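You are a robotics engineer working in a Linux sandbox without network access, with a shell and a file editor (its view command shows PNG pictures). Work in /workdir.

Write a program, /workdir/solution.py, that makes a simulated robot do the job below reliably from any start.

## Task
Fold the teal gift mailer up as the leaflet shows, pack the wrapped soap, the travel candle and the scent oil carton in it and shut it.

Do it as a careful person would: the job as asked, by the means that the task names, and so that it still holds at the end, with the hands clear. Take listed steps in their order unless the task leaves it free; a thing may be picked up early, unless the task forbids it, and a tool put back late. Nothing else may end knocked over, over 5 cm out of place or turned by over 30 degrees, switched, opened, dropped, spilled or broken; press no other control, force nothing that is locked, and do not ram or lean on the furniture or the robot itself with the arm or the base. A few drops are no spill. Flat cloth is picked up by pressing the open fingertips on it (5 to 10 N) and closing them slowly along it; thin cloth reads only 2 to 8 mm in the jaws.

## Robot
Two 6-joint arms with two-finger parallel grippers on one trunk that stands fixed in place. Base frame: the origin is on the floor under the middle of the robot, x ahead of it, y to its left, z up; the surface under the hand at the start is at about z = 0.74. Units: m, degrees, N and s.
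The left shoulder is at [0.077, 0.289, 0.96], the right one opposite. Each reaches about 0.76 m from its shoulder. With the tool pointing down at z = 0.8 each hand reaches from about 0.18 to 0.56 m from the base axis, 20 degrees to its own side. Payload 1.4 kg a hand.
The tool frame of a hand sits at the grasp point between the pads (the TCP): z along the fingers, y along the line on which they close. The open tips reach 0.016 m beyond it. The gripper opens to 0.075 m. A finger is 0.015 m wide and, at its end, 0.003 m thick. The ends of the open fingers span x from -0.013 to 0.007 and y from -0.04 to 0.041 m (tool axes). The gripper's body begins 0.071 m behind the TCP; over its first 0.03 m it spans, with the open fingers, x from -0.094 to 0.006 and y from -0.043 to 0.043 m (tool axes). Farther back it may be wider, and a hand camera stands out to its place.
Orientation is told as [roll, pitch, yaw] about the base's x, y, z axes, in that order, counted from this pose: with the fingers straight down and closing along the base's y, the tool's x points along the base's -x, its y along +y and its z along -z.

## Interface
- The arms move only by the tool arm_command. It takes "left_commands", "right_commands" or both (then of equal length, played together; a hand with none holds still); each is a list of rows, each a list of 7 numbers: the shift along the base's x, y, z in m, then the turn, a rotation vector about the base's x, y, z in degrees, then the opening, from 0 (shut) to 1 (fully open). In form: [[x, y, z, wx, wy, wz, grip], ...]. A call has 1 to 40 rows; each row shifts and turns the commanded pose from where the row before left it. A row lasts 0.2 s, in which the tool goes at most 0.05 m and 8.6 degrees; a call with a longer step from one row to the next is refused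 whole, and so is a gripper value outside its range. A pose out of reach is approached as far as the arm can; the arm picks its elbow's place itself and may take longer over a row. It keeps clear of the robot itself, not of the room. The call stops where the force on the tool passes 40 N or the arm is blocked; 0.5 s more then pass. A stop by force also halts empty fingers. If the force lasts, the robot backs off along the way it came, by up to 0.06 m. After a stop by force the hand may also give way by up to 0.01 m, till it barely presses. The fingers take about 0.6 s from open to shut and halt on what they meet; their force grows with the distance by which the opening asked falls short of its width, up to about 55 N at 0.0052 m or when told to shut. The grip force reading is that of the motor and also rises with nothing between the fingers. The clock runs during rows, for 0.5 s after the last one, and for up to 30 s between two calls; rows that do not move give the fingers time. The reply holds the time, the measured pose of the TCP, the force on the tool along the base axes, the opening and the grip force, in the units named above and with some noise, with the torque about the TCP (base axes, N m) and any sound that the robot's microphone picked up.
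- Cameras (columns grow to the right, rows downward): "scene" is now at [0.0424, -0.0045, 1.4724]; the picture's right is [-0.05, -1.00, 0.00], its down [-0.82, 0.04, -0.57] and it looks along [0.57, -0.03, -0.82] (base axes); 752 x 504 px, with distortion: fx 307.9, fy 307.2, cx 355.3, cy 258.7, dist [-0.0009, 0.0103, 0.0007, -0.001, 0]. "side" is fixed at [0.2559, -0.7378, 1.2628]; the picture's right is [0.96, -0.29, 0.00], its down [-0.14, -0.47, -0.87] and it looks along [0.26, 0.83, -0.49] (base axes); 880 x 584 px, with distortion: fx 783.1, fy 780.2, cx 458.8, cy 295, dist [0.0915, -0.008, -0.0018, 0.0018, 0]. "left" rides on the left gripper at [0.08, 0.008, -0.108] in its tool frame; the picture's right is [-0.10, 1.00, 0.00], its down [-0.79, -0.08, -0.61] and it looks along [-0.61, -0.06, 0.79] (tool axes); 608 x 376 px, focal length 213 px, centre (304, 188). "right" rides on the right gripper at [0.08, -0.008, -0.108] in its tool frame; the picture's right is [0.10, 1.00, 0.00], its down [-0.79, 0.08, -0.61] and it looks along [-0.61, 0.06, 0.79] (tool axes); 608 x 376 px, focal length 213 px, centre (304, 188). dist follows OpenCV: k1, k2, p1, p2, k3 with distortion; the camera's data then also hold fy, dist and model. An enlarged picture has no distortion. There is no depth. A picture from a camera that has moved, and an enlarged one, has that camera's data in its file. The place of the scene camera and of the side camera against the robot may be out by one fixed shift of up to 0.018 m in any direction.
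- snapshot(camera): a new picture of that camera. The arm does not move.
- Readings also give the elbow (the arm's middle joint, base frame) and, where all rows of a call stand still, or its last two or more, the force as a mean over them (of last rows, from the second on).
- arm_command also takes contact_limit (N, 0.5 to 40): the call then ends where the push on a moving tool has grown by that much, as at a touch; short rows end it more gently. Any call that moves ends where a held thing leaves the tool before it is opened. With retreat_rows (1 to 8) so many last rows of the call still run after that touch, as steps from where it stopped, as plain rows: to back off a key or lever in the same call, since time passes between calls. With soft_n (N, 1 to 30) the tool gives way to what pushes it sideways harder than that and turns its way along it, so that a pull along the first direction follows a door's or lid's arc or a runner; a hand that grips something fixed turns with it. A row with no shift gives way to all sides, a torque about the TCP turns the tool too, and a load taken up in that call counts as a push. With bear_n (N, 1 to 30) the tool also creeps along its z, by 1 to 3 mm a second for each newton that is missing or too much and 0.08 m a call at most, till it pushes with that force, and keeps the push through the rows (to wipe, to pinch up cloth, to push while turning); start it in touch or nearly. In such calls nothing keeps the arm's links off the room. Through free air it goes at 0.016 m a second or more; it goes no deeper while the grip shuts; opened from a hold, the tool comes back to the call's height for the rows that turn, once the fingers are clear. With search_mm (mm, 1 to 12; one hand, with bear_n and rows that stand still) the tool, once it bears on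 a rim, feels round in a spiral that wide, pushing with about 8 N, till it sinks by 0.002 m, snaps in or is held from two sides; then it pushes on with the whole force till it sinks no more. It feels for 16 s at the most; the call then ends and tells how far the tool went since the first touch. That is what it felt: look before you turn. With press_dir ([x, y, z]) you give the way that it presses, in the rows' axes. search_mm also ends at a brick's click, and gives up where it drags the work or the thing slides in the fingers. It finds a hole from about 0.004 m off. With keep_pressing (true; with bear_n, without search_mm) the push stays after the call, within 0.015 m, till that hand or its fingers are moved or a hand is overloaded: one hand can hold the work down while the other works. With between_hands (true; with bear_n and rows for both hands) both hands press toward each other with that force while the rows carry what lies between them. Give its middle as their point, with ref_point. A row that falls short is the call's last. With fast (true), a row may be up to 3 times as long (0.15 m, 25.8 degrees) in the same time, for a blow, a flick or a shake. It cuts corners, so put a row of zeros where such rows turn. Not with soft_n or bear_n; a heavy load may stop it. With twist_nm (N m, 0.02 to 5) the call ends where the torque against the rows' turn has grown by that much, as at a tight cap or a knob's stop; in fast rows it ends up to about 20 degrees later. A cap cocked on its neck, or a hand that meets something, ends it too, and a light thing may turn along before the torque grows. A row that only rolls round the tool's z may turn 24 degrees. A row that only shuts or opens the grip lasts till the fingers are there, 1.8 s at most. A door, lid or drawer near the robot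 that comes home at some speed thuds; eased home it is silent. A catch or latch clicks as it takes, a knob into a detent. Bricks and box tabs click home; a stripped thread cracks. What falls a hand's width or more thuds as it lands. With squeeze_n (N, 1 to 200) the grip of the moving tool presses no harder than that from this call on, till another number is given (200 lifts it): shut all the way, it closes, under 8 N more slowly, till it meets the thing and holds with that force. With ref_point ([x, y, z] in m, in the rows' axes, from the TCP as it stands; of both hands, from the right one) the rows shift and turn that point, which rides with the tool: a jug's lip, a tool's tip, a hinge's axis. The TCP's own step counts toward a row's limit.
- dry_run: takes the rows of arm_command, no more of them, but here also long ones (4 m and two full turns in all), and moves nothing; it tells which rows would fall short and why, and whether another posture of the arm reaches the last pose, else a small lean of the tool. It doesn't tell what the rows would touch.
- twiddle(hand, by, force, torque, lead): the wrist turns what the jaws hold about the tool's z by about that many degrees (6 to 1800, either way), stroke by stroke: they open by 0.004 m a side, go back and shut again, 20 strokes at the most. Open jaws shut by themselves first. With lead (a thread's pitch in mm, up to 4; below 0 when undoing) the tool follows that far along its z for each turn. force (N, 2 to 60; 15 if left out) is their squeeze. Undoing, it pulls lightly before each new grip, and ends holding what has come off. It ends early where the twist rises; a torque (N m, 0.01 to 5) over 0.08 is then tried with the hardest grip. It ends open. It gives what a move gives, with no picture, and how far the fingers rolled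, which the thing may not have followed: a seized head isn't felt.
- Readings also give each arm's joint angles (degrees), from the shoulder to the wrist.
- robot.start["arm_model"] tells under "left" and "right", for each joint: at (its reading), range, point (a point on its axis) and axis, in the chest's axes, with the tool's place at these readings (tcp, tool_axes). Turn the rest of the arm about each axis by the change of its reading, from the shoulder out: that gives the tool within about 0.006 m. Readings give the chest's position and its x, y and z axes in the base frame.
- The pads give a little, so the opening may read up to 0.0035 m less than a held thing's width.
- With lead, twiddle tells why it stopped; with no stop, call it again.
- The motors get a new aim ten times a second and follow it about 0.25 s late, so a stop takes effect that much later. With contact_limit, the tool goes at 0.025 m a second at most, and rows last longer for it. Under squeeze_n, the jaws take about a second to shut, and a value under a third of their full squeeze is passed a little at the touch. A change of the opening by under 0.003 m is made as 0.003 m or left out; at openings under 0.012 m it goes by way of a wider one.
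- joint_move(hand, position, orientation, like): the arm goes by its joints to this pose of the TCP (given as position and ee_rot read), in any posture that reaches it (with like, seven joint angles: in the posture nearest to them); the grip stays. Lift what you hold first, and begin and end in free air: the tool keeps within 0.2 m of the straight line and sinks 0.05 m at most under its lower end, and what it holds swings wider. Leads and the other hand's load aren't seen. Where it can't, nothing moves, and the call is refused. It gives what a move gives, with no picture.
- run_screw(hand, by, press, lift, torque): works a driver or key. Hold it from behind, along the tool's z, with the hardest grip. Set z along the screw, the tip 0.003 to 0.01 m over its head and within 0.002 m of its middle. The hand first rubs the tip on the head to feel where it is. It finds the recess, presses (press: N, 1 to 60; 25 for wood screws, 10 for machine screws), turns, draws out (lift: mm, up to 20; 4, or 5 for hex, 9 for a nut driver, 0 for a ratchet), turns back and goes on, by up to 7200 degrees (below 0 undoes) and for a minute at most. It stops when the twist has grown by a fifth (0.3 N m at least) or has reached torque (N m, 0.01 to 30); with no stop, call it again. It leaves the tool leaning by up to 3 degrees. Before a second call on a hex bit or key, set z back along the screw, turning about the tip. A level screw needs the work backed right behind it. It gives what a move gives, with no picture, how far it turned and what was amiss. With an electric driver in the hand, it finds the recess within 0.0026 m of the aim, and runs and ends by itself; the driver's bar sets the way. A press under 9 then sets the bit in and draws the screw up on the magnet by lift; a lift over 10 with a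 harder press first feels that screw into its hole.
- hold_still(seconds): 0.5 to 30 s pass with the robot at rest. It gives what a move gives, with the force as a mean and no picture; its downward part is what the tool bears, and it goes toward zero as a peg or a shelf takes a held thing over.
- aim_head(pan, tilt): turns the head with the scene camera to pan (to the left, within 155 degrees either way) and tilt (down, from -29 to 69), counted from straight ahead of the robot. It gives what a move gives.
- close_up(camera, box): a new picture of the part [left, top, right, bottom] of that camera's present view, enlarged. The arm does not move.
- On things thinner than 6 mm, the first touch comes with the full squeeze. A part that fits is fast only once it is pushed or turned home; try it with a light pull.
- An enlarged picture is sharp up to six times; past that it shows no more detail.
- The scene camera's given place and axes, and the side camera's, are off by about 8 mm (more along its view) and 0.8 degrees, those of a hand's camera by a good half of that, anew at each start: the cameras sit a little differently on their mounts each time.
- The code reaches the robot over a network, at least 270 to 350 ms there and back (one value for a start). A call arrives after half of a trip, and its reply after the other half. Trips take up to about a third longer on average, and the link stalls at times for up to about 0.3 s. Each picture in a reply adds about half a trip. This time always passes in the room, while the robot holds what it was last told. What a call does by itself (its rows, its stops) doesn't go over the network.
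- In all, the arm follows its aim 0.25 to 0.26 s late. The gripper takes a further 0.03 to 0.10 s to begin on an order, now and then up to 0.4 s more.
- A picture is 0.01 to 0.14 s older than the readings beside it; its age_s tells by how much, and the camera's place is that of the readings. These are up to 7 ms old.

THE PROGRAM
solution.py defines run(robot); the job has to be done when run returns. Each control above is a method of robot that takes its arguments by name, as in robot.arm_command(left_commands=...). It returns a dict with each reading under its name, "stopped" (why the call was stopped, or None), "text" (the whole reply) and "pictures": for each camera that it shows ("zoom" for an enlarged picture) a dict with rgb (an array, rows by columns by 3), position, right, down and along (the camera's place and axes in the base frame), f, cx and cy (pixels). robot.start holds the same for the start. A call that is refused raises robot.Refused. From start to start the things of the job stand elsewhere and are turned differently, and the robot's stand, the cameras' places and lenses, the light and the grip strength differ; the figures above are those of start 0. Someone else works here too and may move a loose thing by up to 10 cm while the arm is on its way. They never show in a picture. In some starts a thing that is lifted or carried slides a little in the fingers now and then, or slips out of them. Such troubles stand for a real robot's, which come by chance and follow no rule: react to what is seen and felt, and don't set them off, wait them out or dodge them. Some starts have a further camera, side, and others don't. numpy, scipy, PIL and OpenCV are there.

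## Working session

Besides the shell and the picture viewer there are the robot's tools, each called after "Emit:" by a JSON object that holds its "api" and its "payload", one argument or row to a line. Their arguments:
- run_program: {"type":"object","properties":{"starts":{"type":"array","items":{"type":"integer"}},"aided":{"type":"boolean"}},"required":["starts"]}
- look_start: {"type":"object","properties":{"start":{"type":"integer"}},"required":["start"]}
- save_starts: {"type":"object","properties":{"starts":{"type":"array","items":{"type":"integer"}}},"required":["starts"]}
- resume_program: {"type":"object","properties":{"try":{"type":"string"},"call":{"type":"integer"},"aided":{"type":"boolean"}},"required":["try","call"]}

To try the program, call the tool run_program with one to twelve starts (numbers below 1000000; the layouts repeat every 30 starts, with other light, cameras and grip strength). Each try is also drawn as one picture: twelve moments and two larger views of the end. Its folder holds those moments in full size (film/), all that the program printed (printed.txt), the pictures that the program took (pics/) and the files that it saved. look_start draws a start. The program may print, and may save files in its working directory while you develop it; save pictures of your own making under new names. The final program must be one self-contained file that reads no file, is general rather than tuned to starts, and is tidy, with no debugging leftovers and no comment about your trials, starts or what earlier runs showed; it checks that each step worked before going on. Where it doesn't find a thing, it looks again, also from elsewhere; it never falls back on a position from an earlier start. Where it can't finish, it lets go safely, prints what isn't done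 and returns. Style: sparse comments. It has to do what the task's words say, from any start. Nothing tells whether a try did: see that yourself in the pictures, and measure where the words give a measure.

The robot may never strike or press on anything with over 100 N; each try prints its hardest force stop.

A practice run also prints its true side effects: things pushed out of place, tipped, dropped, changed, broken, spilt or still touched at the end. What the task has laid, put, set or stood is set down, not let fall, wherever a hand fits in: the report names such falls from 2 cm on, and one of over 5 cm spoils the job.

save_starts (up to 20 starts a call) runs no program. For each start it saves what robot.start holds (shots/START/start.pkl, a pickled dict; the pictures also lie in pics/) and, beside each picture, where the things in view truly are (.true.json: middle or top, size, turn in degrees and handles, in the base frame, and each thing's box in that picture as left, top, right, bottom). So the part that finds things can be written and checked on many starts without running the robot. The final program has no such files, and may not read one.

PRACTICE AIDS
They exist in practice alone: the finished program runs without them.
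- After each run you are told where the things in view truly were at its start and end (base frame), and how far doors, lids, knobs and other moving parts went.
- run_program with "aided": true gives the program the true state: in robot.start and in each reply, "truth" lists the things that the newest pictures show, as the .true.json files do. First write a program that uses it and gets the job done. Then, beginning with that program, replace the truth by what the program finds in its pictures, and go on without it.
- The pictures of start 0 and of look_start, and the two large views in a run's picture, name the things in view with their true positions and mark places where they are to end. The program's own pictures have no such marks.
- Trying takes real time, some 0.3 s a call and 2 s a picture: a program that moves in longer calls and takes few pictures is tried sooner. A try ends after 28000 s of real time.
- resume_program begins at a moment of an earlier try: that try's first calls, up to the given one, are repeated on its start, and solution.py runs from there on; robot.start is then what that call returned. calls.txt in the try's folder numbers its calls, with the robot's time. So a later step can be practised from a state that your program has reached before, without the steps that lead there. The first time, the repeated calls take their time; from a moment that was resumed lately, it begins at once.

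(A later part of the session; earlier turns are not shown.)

Emit:
{"api": "run_program", "payload": {
  "starts": [90,91,97,100,105,107,108,110,116,117,118,119],
  "aided": true
}}

```text
start 90: the program ran to its end; ended at 1062 s after 490 calls; force stops 0; side effects: none; picture: runs/082_start90/film.png
truly, at the start (base frame, m): teal gift mailer middle [0.413, 0.13, 0.741], turned -81.0 degrees; wrapped soap middle [0.474, -0.154, 0.759], turned 101.0 degrees; teal gift mailer inside top [0.417, 0.131, 0.743], turned -81.0 degrees; travel candle middle [0.385, -0.163, 0.761], turned 98.0 degrees; scent oil carton middle [0.302, -0.182, 0.761], turned 93.0 degrees; gift goods board middle [0.385, -0.167, 0.744], turned 98.0 degrees; teal gift mailer right front ear middle [0.351, 0.005, 0.741], turned to -0.0 degrees (shut 90.0, open 0.0); teal gift mailer right inner wall middle [0.441, -0.05, 0.741], turned to 0.0 degrees (shut 90.0, open 0.0); teal gift mailer front wall middle [0.332, 0.117, 0.741], turned to 0.0 degrees (shut 90.0, open 0.0); teal gift mailer right wall top middle [0.436, -0.02, 0.741], turned to 0.0 degrees (shut 90.0, open 0.0); teal gift mailer left front ear middle [0.316, 0.23, 0.741], turned to -0.0 degrees (shut 90.0, open 0.0); teal gift mailer right outer wall middle [0.431, 0.01, 0.741], turned to -0.0 degrees (shut 90.0, open 0.0); teal gift mailer left outer wall middle [0.394, 0.249, 0.741], turned to -0.0 degrees (shut 90.0, open 0.0); teal gift mailer left wall top middle [0.389, 0.28, 0.741], turned to 0.0 degrees (shut 90.0, open 0.0); teal gift mailer left inner wall middle [0.385, 0.31, 0.741], turned to 0.0 degrees (shut 90.0, open 0.0); teal gift mailer back wall middle [0.493, 0.143, 0.741],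 turned to -0.0 degrees (shut 90.0, open 0.0)
truly, at the end (base frame, m): teal gift mailer middle [0.419, 0.061, 0.741], turned -91.0 degrees; wrapped soap middle [0.41, 0.016, 0.753], turned 0.0 degrees; teal gift mailer inside top [0.423, 0.06, 0.743], turned -91.0 degrees; travel candle middle [0.434, 0.072, 0.755], turned 76.0 degrees; scent oil carton middle [0.414, 0.115, 0.755], turned -1.0 degrees; gift goods board middle [0.385, -0.167, 0.744], turned 98.0 degrees; teal gift mailer left front ear middle [0.39, 0.151, 0.768], turned to 89.5 degrees (shut 90.0, open 0.0); teal gift mailer left wall top middle [0.421, 0.151, 0.796], turned to 92.9 degrees (shut 90.0, open 0.0); teal gift mailer left outer wall middle [0.421, 0.154, 0.769], turned to 89.5 degrees (shut 90.0, open 0.0); teal gift mailer left inner wall middle [0.421, 0.147, 0.769], turned to 86.4 degrees (shut 90.0, open 0.0); teal gift mailer left lid wing middle [0.421, 0.142, 0.774], turned to 91.9 degrees (shut 90.0, open 0.0); teal gift mailer left back ear middle [0.451, 0.15, 0.767], turned to 89.5 degrees (shut 90.0, open 0.0); teal gift mailer right wall top middle [0.417, -0.03, 0.796], turned to 93.5 degrees (shut 90.0, open 0.0); teal gift mailer right front ear middle [0.386, -0.029, 0.768], turned to 89.5 degrees (shut 90.0, open 0.0); teal gift mailer right outer wall middle [0.417, -0.033, 0.769], turned to 89.5 degrees (shut 90.0, open 0.0); teal gift mailer right inner wall middle [0.417, -0.026, 0.769], turned to 85.7 degrees (shut 90.0, open 0.0)
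truly, parts that move: teal gift mailer right front ear turns from 90 (shut) to 0 (open) degrees: -0 at the start, -23.6 to 165.3 on the way, 89.5 at the end; teal gift mailer right inner wall turns from 90 (shut) to 0 (open) degrees: 0 at the start, 0 to 111 on the way, 85.7 at the end; teal gift mailer front wall turns from 90 (shut) to 0 (open) degrees: 0 at the start, 0 to 145.4 on the way, 89.1 at the end; teal gift mailer right wall top turns from 90 (shut) to 0 (open) degrees: 0 at the start, -0.2 to 95 on the way, 93.5 at the end; teal gift mailer left front ear turns from 90 (shut) to 0 (open) degrees: -0 at the start, -23.6 to 151.3 on the way, 89.5 at the end; teal gift mailer right outer wall turns from 90 (shut) to 0 (open) degrees: -0 at the start, -0.1 to 90.7 on the way, 89.5 at the end; teal gift mailer left outer wall turns from 90 (shut) to 0 (open) degrees: -0 at the start, -0.5 to 90.5 on the way, 89.5 at the end; teal gift mailer left wall top turns from 90 (shut) to 0 (open) degrees: 0 at the start, 0 to 98.2 on the way, 92.9 at the end
k=84 lid=-32 tuck=120 | [420.  55.   0.] 
  eased r:[ 79. -25. 164.] F[-2.6 -1.8  1.1] | back=89 lid=-16 tuck=66 Lto=89 Lin=91 | [420.  55.   0.] 
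  look 361 [406.   52.8   0.3] 0.78/318 lid=-13 tuck=64 | off [-14.   -2.2   0.3] Lto 80!=88 Lin 100!=91 Rto 80!=77
== fold_wing-1 call 361 t=846
  landed -2.7 l:[-11.  85.  61.] F[ 0.6 -0.3 -1.5] | lid=-15 Lto=88 |  
  landed -0.2 l:[-12.  88.  61.] F[ 0.9 -0.6 -2. ] |  |  
  bearing l:[-11.  87.  61.] F[ -0.8   1.2 -15. ] |  |  
  peak r:[ 73. -51. 103.] F[ 1.4  0.6 -0.7] l:[-11.  88.  61.] F[ -0.5   0.9 -15.7] | back=88 lid=-24 Lto=94 Lin=86 Rwi=172 | [419.  56.   0.] 
  look 391 [405.1  53.8  -0.1] 0.74/316 Lwi=9 Rwi=92 | off [-13.9  -2.2  -0.1] Lto 80!=93 Lin 100!=86 Rto 80!=77
== fold_wing1 call 391 t=896
  landed 2.4 r:[-12. -86.  61.] F[ 0.   0.  -0.9] | back=89 lid=-15 Lto=93 Rou=90 Rwi=93 |  
  landed 0.8 r:[-12. -87.  61.] F[ 0.2  0.1 -1. ] |  |  
  bearing r:[-10. -86.  63.] F[ -0.9  -1.3 -15.4] |  |  
  peak l:[ 73.  52. 105.] F[ 0.9 -0.1 -1.4] r:[-11. -84.  61.] F[ -1.   -1.9 -14.8] | lid=-24 Lwi=172 Rto=80 Rin=99 | [420.  56.   0.] 
  look 418 [405.2  54.    0. ] 0.71/307 Lwi=91 | off [-14.8  -3.    0. ] Lto 80!=93 Lin 100!=86
== crease_lid1 call 418 t=942
  landed 0.8 r:[-11. -87.  60.] F[-0.   0.1 -0.8] | lid=-15 Lwi=92 Rou=90 |  
  bearing r:[-11. -87.  60.] F[ -1.9  -2.  -19.6] |  |  
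  look 443 [404.9  53.3  -0.3] 0.56/196 lid=46 tuck=60 | off [-14.1  -2.7   0.7] tuck 60!=65 Lto 80!=93 Lin 100!=86
  lid 43.1 68.8
== tuck_in1 call 447 t=995
  landed 1.6 r:[-12. -86.  61.] F[ 0.5  0.6 -1.6] | back=91 lid=41 |  
  bearing r:[-12. -85.  60.] F[ -1.3  -1.8 -19.7] | Rto=95 Rin=86 |  
  ! 476 arm_command stopped in row 6 (left hand): the held thing left the tool; the commanded pose is now the measured one []
  over (72, 4, 14) l:[-48. -16.  66.] F[-0.5  0.  -2.2] r:[-11. -84.  61.] F[-0.3 -0.7 -0.9] | lid=84 tuck=95 Rto=94 | [419.  61.  -1.] 
  over (75, 4.5, -10) l:[-47. -15.  74.] F[-0.7  0.1 -2. ] r:[-11. -84.  61.] F[-0.3 -0.7 -0.9] |  | [419.  61.  -1.] 
  pressed -0.2 l:[-47. -17.  64.] F[ -0.6  -0.8 -17.6] r:[-11. -84.  61.] F[-0.3 -0.7 -0.9] | lid=91 tuck=88 | [419.  61.  -1.] 
  look 486 [403.9  57.8  -0.9] 0.59/173 lid=90 tuck=88 | off [-15.1  -3.2   0.1] Lto 80!=93 Lin 100!=86 Rto 80!=94
  lid 87.2 88
The mailer is folded, packed and shut.
== end call 490 t=1062
END front=89 back=91 lid=91 tuck=88 Lfrea=90 Lbaea=90 Lou=90 Lto=93 Lin=86 Lwi=92 Rfrea=90 Rbaea=90 Rou=90 Rto=94 Rin=86 Rwi=93

start 91: the program ran to its end; ended at 1003 s after 456 calls; force stops 0; side effects: none; picture: runs/082_start91/film.png
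truly, at the start (base frame, m): teal gift mailer middle [0.485, 0.069, 0.741], turned -86.0 degrees; wrapped soap middle [0.397, -0.226, 0.759], turned -85.0 degrees; teal gift mailer inside top [0.489, 0.069, 0.743], turned -86.0 degrees; travel candle middle [0.487, -0.227, 0.761], turned -88.0 degrees; scent oil carton middle [0.572, -0.217, 0.761], turned -93.0 degrees; teal gift mailer front wall middle [0.404, 0.062, 0.741], turned to 0.0 degrees (shut 90.0, open 0.0); teal gift mailer left front ear middle [0.396, 0.176, 0.741], turned to -0.0 degrees (shut 90.0, open 0.0); teal gift mailer right front ear middle [0.414, -0.051, 0.741], turned to -0.0 degrees (shut 90.0, open 0.0); teal gift mailer left outer wall middle [0.475, 0.189, 0.741], turned to -0.0 degrees (shut 90.0, open 0.0); teal gift mailer left wall top middle [0.473, 0.22, 0.741], turned to 0.0 degrees (shut 90.0, open 0.0); teal gift mailer right outer wall middle [0.494, -0.052, 0.741], turned to -0.0 degrees (shut 90.0, open 0.0); teal gift mailer left inner wall middle [0.471, 0.25, 0.741], turned to 0.0 degrees (shut 90.0, open 0.0); teal gift mailer right wall top middle [0.496, -0.083, 0.741], turned to 0.0 degrees (shut 90.0, open 0.0); teal gift mailer back wall middle [0.566, 0.075, 0.741], turned to -0.0 degrees (shut 90.0, open 0.0); teal gift mailer left back ear middle [0.556, 0.188, 0.741], turned to 0.0 degrees (shut 90.0, open 0.0); teal gift mailer right inner wall middle [0.499, -0.113, 0.741], turned to 0.0 degrees (shut 90.0, open 0.0)
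truly, at the end (base frame, m): teal gift mailer middle [0.406, 0.084, 0.741], turned -90.0 degrees; wrapped soap middle [0.402, 0.037, 0.753], turned 1.0 degrees; teal gift mailer inside top [0.41, 0.084, 0.743], turned -90.0 degrees; travel candle middle [0.423, 0.095, 0.755], turned -94.0 degrees; scent oil carton middle [0.399, 0.135, 0.755], turned -179.0 degrees; gift goods board middle [0.487, -0.223, 0.744], turned -88.0 degrees; teal gift mailer left wall top middle [0.406, 0.174, 0.796], turned to 93.6 degrees (shut 90.0, open 0.0); teal gift mailer left front ear middle [0.375, 0.174, 0.768], turned to 89.5 degrees (shut 90.0, open 0.0); teal gift mailer left outer wall middle [0.406, 0.177, 0.769], turned to 89.5 degrees (shut 90.0, open 0.0); teal gift mailer left inner wall middle [0.406, 0.17, 0.769], turned to 85.7 degrees (shut 90.0, open 0.0); teal gift mailer left lid wing middle [0.406, 0.165, 0.774], turned to 92.9 degrees (shut 90.0, open 0.0); teal gift mailer left back ear middle [0.436, 0.174, 0.767], turned to 89.5 degrees (shut 90.0, open 0.0); teal gift mailer right wall top middle [0.405, -0.006, 0.796], turned to 91.1 degrees (shut 90.0, open 0.0); teal gift mailer right front ear middle [0.375, -0.006, 0.768], turned to 89.5 degrees (shut 90.0, open 0.0); teal gift mailer front wall middle [0.351, 0.084, 0.769], turned to 89.2 degrees (shut 90.0, open 0.0); teal gift mailer tuck flap middle [0.354, 0.084, 0.768], turned to 88.2 degrees (shut 90.0, open 0.0)
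truly, parts that move: teal gift mailer front wall turns from 90 (shut) to 0 (open) degrees: 0 at the start, 0 to 147.8 on the way, 89.2 at the end; teal gift mailer left front ear turns from 90 (shut) to 0 (open) degrees: -0 at the start, -30 to 152.6 on the way, 89.5 at the end; teal gift mailer right front ear turns from 90 (shut) to 0 (open) degrees: -0 at the start, -30 to 163.9 on the way, 89.5 at the end; teal gift mailer left outer wall turns from 90 (shut) to 0 (open) degrees: -0 at the start, -0.4 to 90.5 on the way, 89.5 at the end; teal gift mailer left wall top turns from 90 (shut) to 0 (open) degrees: 0 at the start, 0 to 98.2 on the way, 93.6 at the end; teal gift mailer right outer wall turns from 90 (shut) to 0 (open) degrees: -0 at the start, -0.1 to 90.5 on the way, 89.5 at the end; teal gift mailer left inner wall turns from 90 (shut) to 0 (open) degrees: 0 at the start, 0 to 108.8 on the way, 85.7 at the end; teal gift mailer right wall top turns from 90 (shut) to 0 (open) degrees: 0 at the start, 0 to 96.8 on the way, 91.1 at the end
89 | [405.  82.   0.] 
  tuck 2.2 r:[117. -27. 141.] F[ 1.3 -0.4 -1.5] | back=84 lid=-34 tuck=122 | [406.  82.   0.] 
  eased r:[ 80. -24. 166.] F[-1.6 -1.3  0.7] | back=89 lid=-16 tuck=67 Lto=92 Lin=88 | [406.  82.   1.] 
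  look 337 [400.5  59.8   0.4] 0.79/326 lid=-15 tuck=65 | off [ -5.5 -22.2  -0.6] Lto 80!=91 Lin 100!=88
== fold_wing-1 call 337 t=796
  landed -2.9 l:[-11.  85.  61.] F[ 0.5 -0.1 -1.4] | tuck=66 Lto=91 |  
  landed -1.5 l:[-11.  86.  61.] F[ 0.7  0.1 -1.5] |  |  
  bearing l:[-9. 88. 61.] F[ -1.1   1.2 -15. ] | Lto=95 Lin=86 |  
  peak r:[ 74. -50. 103.] F[ 1.8  0.9 -0.8] l:[-10.  88.  61.] F[ -0.6   0.8 -15.4] | back=87 lid=-25 Rwi=172 | [406.  83.   1.] 
  look 368 [400.6  60.7   0.6] 0.70/302 Rwi=93 | off [ -5.4 -22.3  -0.4] Lto 80!=95 Lin 100!=86
== fold_wing1 call 368 t=847
  landed 1.5 r:[ -8. -86.  64.] F[ 1.   1.5 -2.8] | back=89 lid=-16 Rwi=93 |  
  bearing r:[ -6. -87.  66.] F[ -0.1   0.5 -17.5] | Lto=94 |  
  peak l:[ 76.  51. 104.] F[ 1.2 -0.3 -0.9] r:[ -6. -86.  62.] F[ -0.2   0.2 -17.3] | lid=-26 Lwi=172 Rto=89 Rin=91 | [406.  83.   1.] 
  look 394 [400.7  60.6   0.7] 0.72/307 Lwi=92 | off [ -5.3 -22.4  -0.3] Lto 80!=94 Lin 100!=86 Rto 80!=88
== crease_lid1 call 394 t=892
  landed 1.1 r:[-10. -87.  60.] F[ 0.4  0.6 -1.1] | lid=-16 Lwi=93 Rto=88 |  
  bearing r:[ -8. -88.  62.] F[ -0.9  -0.7 -20.9] |  |  
  look 419 [399.4  58.8   0.1] 0.57/156 lid=73 tuck=62 | off [ -5.6 -22.2   0.1] tuck 62!=66 Lto 80!=94 Lin 100!=86 Rto 80!=91
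  lid 44.6 66.1
== tuck_in1 call 423 t=946
  landed 0.4 r:[-11. -88.  60.] F[ 0.1  0.2 -0.9] | back=91 lid=42 Rto=91 Rin=88 |  
  bearing r:[-10. -88.  60.] F[ -1.   -0.9 -20.4] |  |  
  ! 442 arm_command stopped in row 7 (left hand): the held thing left the tool; the commanded pose is now the measured one []
  over (72, 4, 14) l:[-47. -18.  66.] F[-1.1  0.8 -0.9] r:[-10. -86.  61.] F[-0.2 -0.7 -1. ] | lid=83 tuck=96 | [406.  84.   0.] 
  over (75, 4.5, -10) l:[-46. -16.  73.] F[-0.5  0.1 -1.4] r:[-10. -86.  60.] F[-0.2 -0.6 -1. ] | lid=84 | [406.  84.   0.] 
  pressed 0.1 l:[-45. -16.  64.] F[ -0.7  -1.4 -18.1] r:[ -9. -87.  60.] F[-0.2 -0.7 -1. ] | lid=91 tuck=88 | [406.  84.   0.] 
  look 452 [400.   61.2  -0.3] 0.52/158 lid=90 tuck=88 | off [ -6.  -22.8  -0.3] Lto 80!=94 Lin 100!=86 Rto 80!=91
  lid 87.0 88
The mailer is folded, packed and shut.
== end call 456 t=1003
END front=89 back=91 lid=91 tuck=88 Lfrea=90 Lbaea=90 Lou=90 Lto=94 Lin=86 Lwi=93 Rfrea=90 Rbaea=90 Rou=90 Rto=91 Rin=88 Rwi=93

start 97: the program ran to its end; ended at 978 s after 453 calls; force stops 0; side effects: none; picture: runs/082_start97/film.png
truly, at the start (base frame, m): teal gift mailer middle [0.413, 0.17, 0.741], turned -123.0 degrees; wrapped soap middle [0.554, -0.14, 0.759], turned 137.0 degrees; teal gift mailer inside top [0.417, 0.168, 0.743], turned -123.0 degrees; travel candle middle [0.486, -0.199, 0.761], turned 134.0 degrees; scent oil carton middle [0.43, -0.263, 0.761], turned 129.0 degrees; teal gift mailer right front ear middle [0.284, 0.118, 0.741], turned to -0.0 degrees (shut 90.0, open 0.0); teal gift mailer right outer wall middle [0.348, 0.068, 0.741], turned to -0.0 degrees (shut 90.0, open 0.0); teal gift mailer right wall top middle [0.331,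 0.042, 0.741], turned to 0.0 degrees (shut 90.0, open 0.0); teal gift mailer right inner wall middle [0.315, 0.017, 0.741], turned to 0.0 degrees (shut 90.0, open 0.0); teal gift mailer front wall middle [0.345, 0.214, 0.741], turned to 0.0 degrees (shut 90.0, open 0.0); teal gift mailer right back ear middle [0.419, 0.031, 0.741], turned to 0.0 degrees (shut 90.0, open 0.0); teal gift mailer back wall middle [0.482, 0.125, 0.741], turned to -0.0 degrees (shut 90.0, open 0.0); teal gift mailer right lid wing middle [0.494, -0.004, 0.741], turned to 0.0 degrees (shut 90.0, open 0.0); teal gift mailer left front ear middle [0.407, 0.309, 0.741], turned to -0.0 degrees (shut 90.0, open 0.0); teal gift mailer left outer wall middle [0.479, 0.271, 0.741], turned to -0.0 degrees (shut 90.0, open 0.0); teal gift mailer lid middle [0.549, 0.082, 0.741], turned to -0.0 degrees (shut 90.0, open 0.0)
truly, at the end (base frame, m): teal gift mailer middle [0.394, 0.087, 0.741], turned -92.0 degrees; wrapped soap middle [0.392, 0.043, 0.753], turned 179.0 degrees; teal gift mailer inside top [0.398, 0.087, 0.743], turned -92.0 degrees; travel candle middle [0.412, 0.099, 0.755], turned 122.0 degrees; scent oil carton middle [0.393, 0.141, 0.755], turned 180.0 degrees; teal gift mailer left wall top middle [0.397, 0.178, 0.796], turned to 93.7 degrees (shut 90.0, open 0.0); teal gift mailer left front ear middle [0.366, 0.179, 0.768], turned to 89.5 degrees (shut 90.0, open 0.0); teal gift mailer left outer wall middle [0.397, 0.181, 0.769], turned to 89.5 degrees (shut 90.0, open 0.0); teal gift mailer left inner wall middle [0.397, 0.174, 0.769], turned to 85.6 degrees (shut 90.0, open 0.0); teal gift mailer left lid wing middle [0.397, 0.169, 0.774], turned to 91.9 degrees (shut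 90.0, open 0.0); teal gift mailer left back ear middle [0.427, 0.176, 0.767], turned to 89.5 degrees (shut 90.0, open 0.0); gift goods board middle [0.489, -0.202, 0.744], turned 134.0 degrees; teal gift mailer front wall middle [0.339, 0.089, 0.769], turned to 89.3 degrees (shut 90.0, open 0.0); teal gift mailer tuck flap middle [0.342, 0.089, 0.768], turned to 88.2 degrees (shut 90.0, open 0.0); teal gift mailer lid middle [0.394, 0.087, 0.794], turned to 91.4 degrees (shut 90.0, open 0.0); teal gift mailer back wall middle [0.447, 0.086, 0.769], turned to 91.1 degrees (shut 90.0, open 0.0)
truly, parts that move: teal gift mailer right front ear turns from 90 (shut) to 0 (open) degrees: -0 at the start, -37.4 to 166.3 on the way, 89.5 at the end; teal gift mailer right outer wall turns from 90 (shut) to 0 (open) degrees: -0 at the start, -0.1 to 90.5 on the way, 89.5 at the end; teal gift mailer right wall top turns from 90 (shut) to 0 (open) degrees: 0 at the start, 0 to 95.8 on the way, 93.1 at the end; teal gift mailer right inner wall turns from 90 (shut) to 0 (open) degrees: 0 at the start, 0 to 110.7 on the way, 86.1 at the end; teal gift mailer front wall turns from 90 (shut) to 0 (open) degrees: 0 at the start, 0 to 149.7 on the way, 89.3 at the end; teal gift mailer right back ear turns from 90 (shut) to 0 (open) degrees: 0 at the start, -28.6 to 165.1 on the way, 89.5 at the end; teal gift mailer back wall turns from 90 (shut) to 0 (open) degrees: -0 at the start, -0 to 149.4 on the way, 91.1 at the end; teal gift mailer right lid wing turns from 90 (shut) to 0 (open) degrees: 0 at the start, 0 to 172 on the way, 91.5 at the end
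 [395.  89.  -1.] 
  tuck 2.4 r:[117. -27. 137.] F[ 1.  -0.3 -1.6] | back=84 lid=-35 tuck=123 Lto=91 Lin=89 | [396.  89.  -1.] 
  eased r:[ 80. -23. 165.] F[-1.9 -1.3  1.1] | back=89 lid=-17 tuck=66 | [396.  89.  -1.] 
  look 337 [394.1 103.9  -0.9] 0.75/313 lid=-14 tuck=65 | off [-1.9 14.9  0.1] Lto 80!=91 Lin 100!=89
== fold_wing-1 call 337 t=781
  landed -2.3 l:[-12.  86.  61.] F[ 0.9 -0.6 -1.8] | Lto=91 |  
  landed -1.6 l:[-14.  86.  61.] F[ 1.1 -0.4 -1.9] |  |  
  bearing l:[-12.  87.  61.] F[ -0.8   1.2 -15.1] | Lto=95 Lin=86 |  
  peak r:[ 73. -50. 104.] F[ 0.9 -0.1 -0.3] l:[-12.  87.  61.] F[ -0.6   0.9 -15.6] | back=88 lid=-25 Rwi=172 | [395.  90.  -1.] 
  look 368 [393.4 104.7  -1.3] 0.72/314 Lwi=11 Rwi=90 | off [-1.6 14.7 -0.3] Lto 80!=95 Lin 100!=85 Lwi 11!=7
== fold_wing1 call 368 t=830
  landed 1.1 r:[-11. -87.  62.] F[ 1.2  1.4 -2.7] | back=89 lid=-16 Lto=94 Rwi=92 |  
  bearing r:[ -9. -86.  64.] F[ -0.1   0.2 -16.7] | Rou=90 Rto=82 Rin=99 |  
  peak l:[ 73.  51. 102.] F[ 1.5 -0.4 -0.5] r:[ -9. -86.  61.] F[ -0.4  -0.2 -16.1] | lid=-25 Lwi=172 Rto=91 Rin=89 | [395.  90.  -1.] 
  look 394 [393.5 104.9  -1.2] 0.74/323 Lwi=92 | off [-1.5 14.9 -0.2] Lto 80!=94 Lin 100!=86
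== crease_lid1 call 394 t=872
   posture (28, -30) 1.2
  landed 1.5 r:[-11. -87.  59.] F[ 0.1  0.1 -0.5] | lid=-16 Lwi=92 Rou=90 Rto=90 |  
  bearing r:[ -9. -88.  59.] F[ -1.4  -1.3 -19.3] | Rou=90 Rto=93 Rin=88 |  
  look 419 [393.1 104.   -1.3] 0.56/190 lid=47 tuck=58 | off [-0.9 14.  -0.3] lid 47!=42 tuck 58!=66 Lto 80!=94 Lin 100!=86
  lid 45.1 65.2
== tuck_in1 call 423 t=926
   posture (28, -30) 0.7
  landed 1.9 r:[-11. -86.  61.] F[ 0.6  0.6 -1.4] | back=91 lid=42 tuck=66 Rou=90 Rin=87 |  
  bearing r:[ -8. -88.  61.] F[ -1.2  -0.7 -20.5] | Rto=94 |  
  over (72, 4, 14) l:[-44. -18.  67.] F[-1.6  1.2 -0.2] r:[ -8. -88.  61.] F[ -1.2  -0.9 -20.5] | back=89 lid=83 tuck=96 Rin=86 | [395.  89.  -1.] 
  over (75, 4.5, -10) l:[-43. -18.  74.] F[-1.1  1.  -0.4] r:[ -8. -88.  61.] F[ -1.2  -0.9 -20.5] | lid=84 | [395.  89.  -1.] 
  pressed 1.5 l:[-42. -19.  65.] F[ -0.8  -0.9 -17.7] r:[ -8. -88.  61.] F[ -1.2  -0.9 -20.5] | back=91 lid=91 tuck=88 | [395.  89.  -1.] 
  look 449 [391.7 101.7  -2. ] 0.56/173 lid=90 tuck=88 | off [-2.3 14.7 -0. ] back 88!=91 Lto 80!=94 Lin 100!=86
  lid 88.5 88
The mailer is folded, packed and shut.
== end call 453 t=978
END front=89 back=91 lid=91 tuck=88 Lfrea=90 Lbaea=90 Lou=90 Lto=94 Lin=86 Lwi=92 Rfrea=90 Rbaea=90 Rou=90 Rto=93 Rin=86 Rwi=92

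start 100: the program ran to its end; ended at 1047 s after 468 calls; force stops 0; side effects: none; picture: runs/082_start100/film.png
truly, at the start (base frame, m): teal gift mailer middle [0.322, 0.096, 0.741], turned -50.0 degrees; wrapped soap middle [0.399, -0.338, 0.759], turned 22.0 degrees; teal gift mailer inside top [0.325, 0.099, 0.743], turned -50.0 degrees; travel candle middle [0.374, -0.252, 0.761], turned 19.0 degrees; scent oil carton middle [0.339, -0.173, 0.761], turned 14.0 degrees; teal gift mailer front wall middle [0.26, 0.044, 0.741], turned to 0.0 degrees (shut 90.0, open 0.0); teal gift mailer right front ear middle [0.333, -0.042, 0.741], turned to -0.0 degrees (shut 90.0, open 0.0); teal gift mailer right outer wall middle [0.4, 0.003, 0.741], turned to -0.0 degrees (shut 90.0, open 0.0); gift goods board middle [0.37, -0.253, 0.744], turned 19.0 degrees; teal gift mailer left front ear middle [0.188, 0.132, 0.741], turned to -0.0 degrees (shut 90.0, open 0.0); teal gift mailer right wall top middle [0.419, -0.021, 0.741], turned to 0.0 degrees (shut 90.0, open 0.0); teal gift mailer left outer wall middle [0.245, 0.189, 0.741], turned to -0.0 degrees (shut 90.0, open 0.0); teal gift mailer back wall middle [0.385, 0.148, 0.741], turned to -0.0 degrees (shut 90.0, open 0.0); teal gift mailer right inner wall middle [0.439, -0.044, 0.741], turned to 0.0 degrees (shut 90.0, open 0.0); teal gift mailer right back ear middle [0.457, 0.06, 0.741], turned to 0.0 degrees (shut 90.0, open 0.0); teal gift mailer left wall top middle [0.225, 0.213, 0.741], turned to -0.0 degrees (shut 90.0, open 0.0)
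truly, at the end (base frame, m): teal gift mailer middle [0.414, 0.039, 0.741], turned -91.0 degrees; wrapped soap middle [0.406, -0.005, 0.753], turned -1.0 degrees; teal gift mailer inside top [0.418, 0.039, 0.743], turned -91.0 degrees; travel candle middle [0.43, 0.051, 0.755], turned 10.0 degrees; scent oil carton middle [0.412, 0.093, 0.755], turned -1.0 degrees; gift goods board middle [0.37, -0.253, 0.744], turned 19.0 degrees; teal gift mailer left front ear middle [0.386, 0.13, 0.768], turned to 89.5 degrees (shut 90.0, open 0.0); teal gift mailer left wall top middle [0.416, 0.13, 0.796], turned to 93.6 degrees (shut 90.0, open 0.0); teal gift mailer left outer wall middle [0.416, 0.133, 0.769], turned to 89.5 degrees (shut 90.0, open 0.0); teal gift mailer left inner wall middle [0.416, 0.126, 0.769], turned to 85.6 degrees (shut 90.0, open 0.0); teal gift mailer left lid wing middle [0.417, 0.12, 0.774], turned to 92.9 degrees (shut 90.0, open 0.0); teal gift mailer left back ear middle [0.446, 0.129, 0.767], turned to 89.5 degrees (shut 90.0, open 0.0); teal gift mailer right front ear middle [0.381, -0.05, 0.768], turned to 89.5 degrees (shut 90.0, open 0.0); teal gift mailer right wall top middle [0.412, -0.051, 0.796], turned to 93.4 degrees (shut 90.0, open 0.0); teal gift mailer right outer wall middle [0.412, -0.054, 0.769], turned to 89.5 degrees (shut 90.0, open 0.0); teal gift mailer right inner wall middle [0.412, -0.047, 0.769], turned to 85.9 degrees (shut 90.0, open 0.0)
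truly, parts that move: teal gift mailer front wall turns from 90 (shut) to 0 (open) degrees: 0 at the start, 0 to 148.6 on the way, 89.2 at the end; teal gift mailer right front ear turns from 90 (shut) to 0 (open) degrees: -0 at the start, -33.3 to 163.4 on the way, 89.5 at the end; teal gift mailer right outer wall turns from 90 (shut) to 0 (open) degrees: -0 at the start, -0.1 to 90.7 on the way, 89.5 at the end; teal gift mailer left front ear turns from 90 (shut) to 0 (open) degrees: -0 at the start, -33.3 to 153 on the way, 89.5 at the end; teal gift mailer right wall top turns from 90 (shut) to 0 (open) degrees: 0 at the start, 0 to 96.5 on the way, 93.4 at the end; teal gift mailer left outer wall turns from 90 (shut) to 0 (open) degrees: -0 at the start, -0.4 to 90.5 on the way, 89.5 at the end; teal gift mailer back wall turns from 90 (shut) to 0 (open) degrees: -0 at the start, -0 to 148.9 on the way, 91.2 at the end; teal gift mailer right inner wall turns from 90 (shut) to 0 (open) degrees: 0 at the start, -0.1 to 110.4 on the way, 85.9 at the end
 tuck 2.3 r:[117. -28. 140.] F[ 1.1 -0.2 -1.9] | back=85 lid=-34 tuck=122 | [415.  35.  -1.] 
  eased r:[ 80. -25. 164.] F[-2.5 -0.9  0.9] | back=89 lid=-16 tuck=66 Lto=95 Lin=86 | [415.  35.  -1.] 
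  look 352 [421.2  35.3  -0.4] 0.81/327 lid=-14 tuck=65 | off [6.2 0.3 0.6] Lto 80!=94 Lin 100!=86
== fold_wing-1 call 352 t=838
  landed -1.9 l:[-11.  86.  61.] F[ 0.7 -0.6 -1.6] | tuck=66 Lto=94 |  
  bearing l:[-10.  85.  62.] F[ -0.9   1.1 -14.8] |  |  
  peak r:[ 75. -51. 105.] F[ 1.3  0.1 -0.4] l:[-10.  87.  61.] F[ -0.3   0.2 -16.1] | back=87 lid=-26 Lto=95 Rwi=172 | [414.  37.  -1.] 
  look 383 [420.2  37.2  -0.5] 0.77/331 Lwi=9 Rwi=95 | off [6.2 0.2 0.5] Lto 80!=95 Lin 100!=85
== fold_wing1 call 383 t=889
  landed 2.8 r:[-10. -85.  64.] F[ 1.   1.1 -2.6] | back=89 lid=-15 Lto=94 Rwi=94 |  
  landed 1.8 r:[-11. -86.  64.] F[ 0.8  0.7 -2.1] |  |  
  bearing r:[ -9. -86.  64.] F[ -0.5  -0.8 -15.8] | Rto=91 Rin=90 |  
  peak l:[ 75.  52. 105.] F[ 2.9 -1.9 -2. ] r:[ -9. -86.  62.] F[ -0.5  -0.9 -15.9] | lid=-25 Lwi=172 Rto=94 Rin=86 | [414.  37.  -1.] 
  look 408 [420.6  37.   -0.6] 0.74/315 Lwi=91 | off [6.6 0.  0.4] Lto 80!=94 Lin 100!=86 Rto 80!=93 Rin 100!=86
== crease_lid1 call 408 t=935
  landed 1.7 r:[-10. -86.  61.] F[ 0.7  0.7 -1.3] | lid=-15 Lwi=93 Rto=93 |  
  bearing r:[ -9. -87.  61.] F[ -1.3  -1.1 -19.9] | Rto=95 |  
  look 433 [419.8  35.6  -1.3] 0.51/203 lid=37 tuck=34 | off [ 6.8 -0.4 -0.3] Lto 80!=94 Lin 100!=86 Rto 80!=94
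  lid 43.8 68.3
== tuck_in1 call 437 t=990
  landed 1.4 r:[-11. -87.  61.] F[ 0.8  0.8 -1.8] | back=91 lid=42 Rto=94 |  
  bearing r:[-10. -88.  60.] F[ -1.2  -1.  -20. ] | Rto=95 |  
  ! 454 arm_command stopped in row 6 (left hand): the held thing left the tool; the commanded pose is now the measured one []
  over (72, 4, 14) l:[-46. -16.  66.] F[-0.9  0.3 -2.1] r:[ -9. -86.  62.] F[-0.  -0.5 -1.5] | lid=84 tuck=95 Rto=93 | [414.  39.  -1.] 
  over (75, 4.5, -10) l:[-45. -15.  72.] F[-0.9  0.5 -1.5] r:[ -9. -86.  62.] F[-0.1 -0.5 -1.5] | lid=86 tuck=94 | [414.  39.  -1.] 
  pressed 1.5 l:[-46. -17.  65.] F[ -0.6  -1.  -18.2] r:[ -9. -86.  62.] F[-0.1 -0.5 -1.4] | lid=91 tuck=88 | [414.  39.  -1.] 
  look 464 [419.8  39.2  -1.4] 0.57/165 lid=90 tuck=88 | off [ 5.8  0.2 -0.4] Lto 80!=94 Lin 100!=86 Rto 80!=93 Rin 100!=86
  lid 87.3 88
The mailer is folded, packed and shut.
== end call 468 t=1047
END front=89 back=91 lid=91 tuck=88 Lfrea=90 Lbaea=90 Lou=90 Lto=94 Lin=86 Lwi=93 Rfrea=90 Rbaea=90 Rou=90 Rto=93 Rin=86 Rwi=94

start 105: the program ran to its end; ended at 1041 s after 472 calls; force stops 0; side effects: none; picture: runs/082_start105/film.png
truly, at the start (base frame, m): teal gift mailer middle [0.451, 0.075, 0.741], turned -51.0 degrees; wrapped soap middle [0.499, -0.248, 0.759], turned -85.0 degrees; teal gift mailer inside top [0.454, 0.078, 0.743], turned -51.0 degrees; travel candle middle [0.589, -0.248, 0.761], turned -88.0 degrees; scent oil carton middle [0.673, -0.238, 0.761], turned -93.0 degrees; teal gift mailer left front ear middle [0.317, 0.113, 0.741], turned to -0.0 degrees (shut 90.0, open 0.0); teal gift mailer front wall middle [0.388, 0.024, 0.741], turned to 0.0 degrees (shut 90.0, open 0.0); teal gift mailer left outer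 wall middle [0.374, 0.169, 0.741], turned to -0.0 degrees (shut 90.0, open 0.0); teal gift mailer left wall top middle [0.355, 0.193, 0.741], turned to 0.0 degrees (shut 90.0, open 0.0); teal gift mailer left inner wall middle [0.336, 0.216, 0.741], turned to 0.0 degrees (shut 90.0, open 0.0); teal gift mailer left back ear middle [0.441, 0.214, 0.741], turned to 0.0 degrees (shut 90.0, open 0.0); teal gift mailer right front ear middle [0.461, -0.063, 0.741], turned to -0.0 degrees (shut 90.0, open 0.0); teal gift mailer back wall middle [0.514, 0.127, 0.741], turned to -0.0 degrees (shut 90.0, open 0.0); teal gift mailer right outer wall middle [0.527, -0.018, 0.741], turned to -0.0 degrees (shut 90.0, open 0.0); teal gift mailer left lid wing middle [0.512, 0.257, 0.741], turned to 0.0 degrees (shut 90.0, open 0.0); teal gift mailer right wall top middle [0.547, -0.042, 0.741], turned to 0.0 degrees (shut 90.0, open 0.0)
truly, at the end (base frame, m): teal gift mailer middle [0.413, 0.078, 0.741], turned -94.0 degrees; wrapped soap middle [0.403, 0.037, 0.753], turned -3.0 degrees; teal gift mailer inside top [0.417, 0.078, 0.743], turned -94.0 degrees; travel candle middle [0.427, 0.092, 0.755], turned -96.0 degrees; scent oil carton middle [0.41, 0.136, 0.755], turned 178.0 degrees; teal gift mailer left front ear middle [0.39, 0.17, 0.768], turned to 89.5 degrees (shut 90.0, open 0.0); teal gift mailer left wall top middle [0.42, 0.168, 0.796], turned to 90.9 degrees (shut 90.0, open 0.0); teal gift mailer left outer wall middle [0.421, 0.172, 0.769], turned to 89.5 degrees (shut 90.0, open 0.0); teal gift mailer left inner wall middle [0.42, 0.164, 0.769], turned to 88.3 degrees (shut 90.0, open 0.0); teal gift mailer left lid wing middle [0.42, 0.159, 0.774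], turned to 94.1 degrees (shut 90.0, open 0.0); teal gift mailer left back ear middle [0.45, 0.166, 0.767], turned to 89.5 degrees (shut 90.0, open 0.0); gift goods board middle [0.588, -0.244, 0.744], turned -88.0 degrees; teal gift mailer front wall middle [0.359, 0.082, 0.769], turned to 89.2 degrees (shut 90.0, open 0.0); teal gift mailer tuck flap middle [0.362, 0.082, 0.768], turned to 88.3 degrees (shut 90.0, open 0.0); teal gift mailer lid middle [0.414, 0.078, 0.794], turned to 91.2 degrees (shut 90.0, open 0.0)
truly, parts that move: teal gift mailer left front ear turns from 90 (shut) to 0 (open) degrees: -0 at the start, -42.3 to 153.5 on the way, 89.5 at the end; teal gift mailer front wall turns from 90 (shut) to 0 (open) degrees: 0 at the start, 0 to 151 on the way, 89.2 at the end; teal gift mailer left outer wall turns from 90 (shut) to 0 (open) degrees: -0 at the start, -0.4 to 90.5 on the way, 89.5 at the end; teal gift mailer left wall top turns from 90 (shut) to 0 (open) degrees: 0 at the start, 0 to 98.1 on the way, 90.9 at the end; teal gift mailer left inner wall turns from 90 (shut) to 0 (open) degrees: 0 at the start, 0 to 105.8 on the way, 88.3 at the end; teal gift mailer left back ear turns from 90 (shut) to 0 (open) degrees: 0 at the start, -27.8 to 172 on the way, 89.5 at the end; teal gift mailer right front ear turns from 90 (shut) to 0 (open) degrees: -0 at the start, -42.3 to 170.4 on the way, 89.5 at the end; teal gift mailer back wall turns from 90 (shut) to 0 (open) degrees: -0 at the start, -0.1 to 148.9 on the way, 91.2 at the end
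3.] 
  look 362 [391.8  85.1   2.2] 0.70/302 Lwi=10 Rwi=94 | off [-11.2  -0.9  -0.8] Lto 80!=91 Lin 100!=88
== fold_wing1 call 362 t=840
  landed 5.6 r:[ -9. -82.  62.] F[-0.6 -1.1  0.4] | back=89 lid=-15 Rwi=95 |  
  landed 4.9 r:[ -9. -83.  62.] F[-1.3 -2.3  2.1] |  |  
  landed 0.7 r:[-10. -87.  64.] F[-0.4 -1.3  0.3] |  |  
  bearing r:[-10. -87.  65.] F[ -1.2  -2.3 -14. ] | Rto=88 Rin=92 |  
  peak l:[ 77.  51. 105.] F[ 0.2 -0.6 -0.9] r:[-11. -90.  59.] F[ -1.6  -2.5 -13.2] | lid=-20 Lwi=139 Rto=95 Rin=84 | [413.  75.  -4.] 
  look 390 [402.2  74.1  -4.1] 0.76/324 Lwi=78 | off [-10.8  -0.9  -0.1] Lto 80!=91 Lin 100!=88 Rto 80!=95
== fold_wing2 call 390 t=888
  landed 3.5 r:[ -9. -84.  59.] F[-0.6 -0.9  0.8] | lid=-15 Lwi=79 |  
  landed 1.2 r:[-10. -87.  60.] F[-0.3 -0.6  0.3] |  |  
  bearing r:[-10. -85.  62.] F[ -1.2  -1.8 -13.9] |  |  
  peak l:[ 74.  51. 104.] F[ 1.8 -1.1 -1.5] r:[-10. -85.  61.] F[ -1.2  -1.9 -13.9] | lid=-25 Lwi=172 | [413.  75.  -4.] 
  look 408 [402.2  73.9  -4.2] 0.79/343 Lwi=93 | off [-10.8  -1.1  -0.2] Lto 80!=91 Lin 100!=88 Rto 80!=95
== crease_lid1 call 408 t=924
  landed 3.8 r:[-11. -84.  59.] F[-0.4 -0.6  0.8] | lid=-15 Lwi=94 |  
  landed 1.7 r:[-11. -86.  60.] F[-0.3 -0.5  0.8] |  |  
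  bearing r:[-11. -86.  60.] F[ -1.4  -2.2 -18.5] |  |  
  look 434 [402.3  73.8  -4.4] 0.53/180 lid=47 tuck=58 | off [-10.7  -1.2  -0.4] lid 47!=42 tuck 58!=65 Lto 80!=91 Lin 100!=88 Rto 80!=95
  lid 43.9 67.7
== tuck_in1 call 438 t=981
  landed 2.5 r:[-10. -86.  61.] F[ 0.4  0.4 -1. ] | back=91 lid=42 |  
  landed 1.4 r:[-11. -87.  61.] F[ 0.2  0.1 -0.5] |  |  
  bearing r:[-11. -87.  59.] F[ -1.3  -2.  -18.9] |  |  
  ! 458 arm_command stopped in row 9 (left hand): the held thing left the tool; the commanded pose is now the measured one []
  over (72, 4, 14) l:[-44. -18.  68.] F[-0.8  0.1 -2. ] r:[-11. -85.  62.] F[-0.1 -0.5 -1.5] | lid=82 tuck=97 | [413.  78.  -4.] 
  over (75, 4.5, -10) l:[-44. -17.  73.] F[-0.8  0.5 -1.2] r:[-11. -85.  62.] F[-0.  -0.5 -1.6] | lid=84 tuck=95 | [413.  78.  -4.] HANDS 39
  pressed 0.0 l:[-44. -18.  64.] F[ -0.8  -0.7 -17.6] r:[-11. -85.  62.] F[-0.1 -0.5 -1.5] | lid=91 tuck=88 | [413.  78.  -4.] 
  look 468 [402.2  76.8  -4.7] 0.58/171 lid=90 tuck=88 | off [-10.8  -1.2  -0.7] Lto 80!=91 Lin 100!=88
  lid 87.8 88
The mailer is folded, packed and shut.
== end call 472 t=1040
END front=89 back=91 lid=91 tuck=88 Lfrea=90 Lbaea=90 Lou=90 Lto=91 Lin=88 Lwi=94 Rfrea=90 Rbaea=90 Rou=90 Rto=94 Rin=85 Rwi=95

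start 107: the program ran to its end; ended at 1102 s after 488 calls; force stops 1, the hardest at 40 N; side effects: none; picture: runs/082_start107/film.png
truly, at the start (base frame, m): teal gift mailer middle [0.478, 0.293, 0.741], turned -77.0 degrees; wrapped soap middle [0.421, -0.127, 0.759], turned -79.0 degrees; teal gift mailer inside top [0.482, 0.294, 0.743], turned -77.0 degrees; travel candle middle [0.51, -0.118, 0.761], turned -82.0 degrees; scent oil carton middle [0.594, -0.1, 0.761], turned -87.0 degrees; teal gift mailer front wall middle [0.399, 0.274, 0.741], turned to 0.0 degrees (shut 90.0, open 0.0); teal gift mailer right front ear middle [0.427, 0.164, 0.741], turned to -0.0 degrees (shut 90.0, open 0.0); teal gift mailer right outer wall middle [0.507, 0.175, 0.741], turned to -0.0 degrees (shut 90.0, open 0.0); teal gift mailer left front ear middle [0.374, 0.385, 0.741], turned to -0.0 degrees (shut 90.0, open 0.0); teal gift mailer right wall top middle [0.514, 0.145, 0.741], turned to 0.0 degrees (shut 90.0, open 0.0); teal gift mailer right inner wall middle [0.521, 0.116, 0.741], turned to 0.0 degrees (shut 90.0, open 0.0); teal gift mailer left outer wall middle [0.45, 0.411, 0.741], turned to -0.0 degrees (shut 90.0, open 0.0); teal gift mailer back wall middle [0.558, 0.312, 0.741], turned to -0.0 degrees (shut 90.0, open 0.0); teal gift mailer right back ear middle [0.583, 0.201, 0.741], turned to 0.0 degrees (shut 90.0, open 0.0); teal gift mailer left wall top middle [0.443, 0.441, 0.741], turned to 0.0 degrees (shut 90.0, open 0.0); teal gift mailer left inner wall middle [0.436, 0.47, 0.741], turned to 0.0 degrees (shut 90.0, open 0.0)
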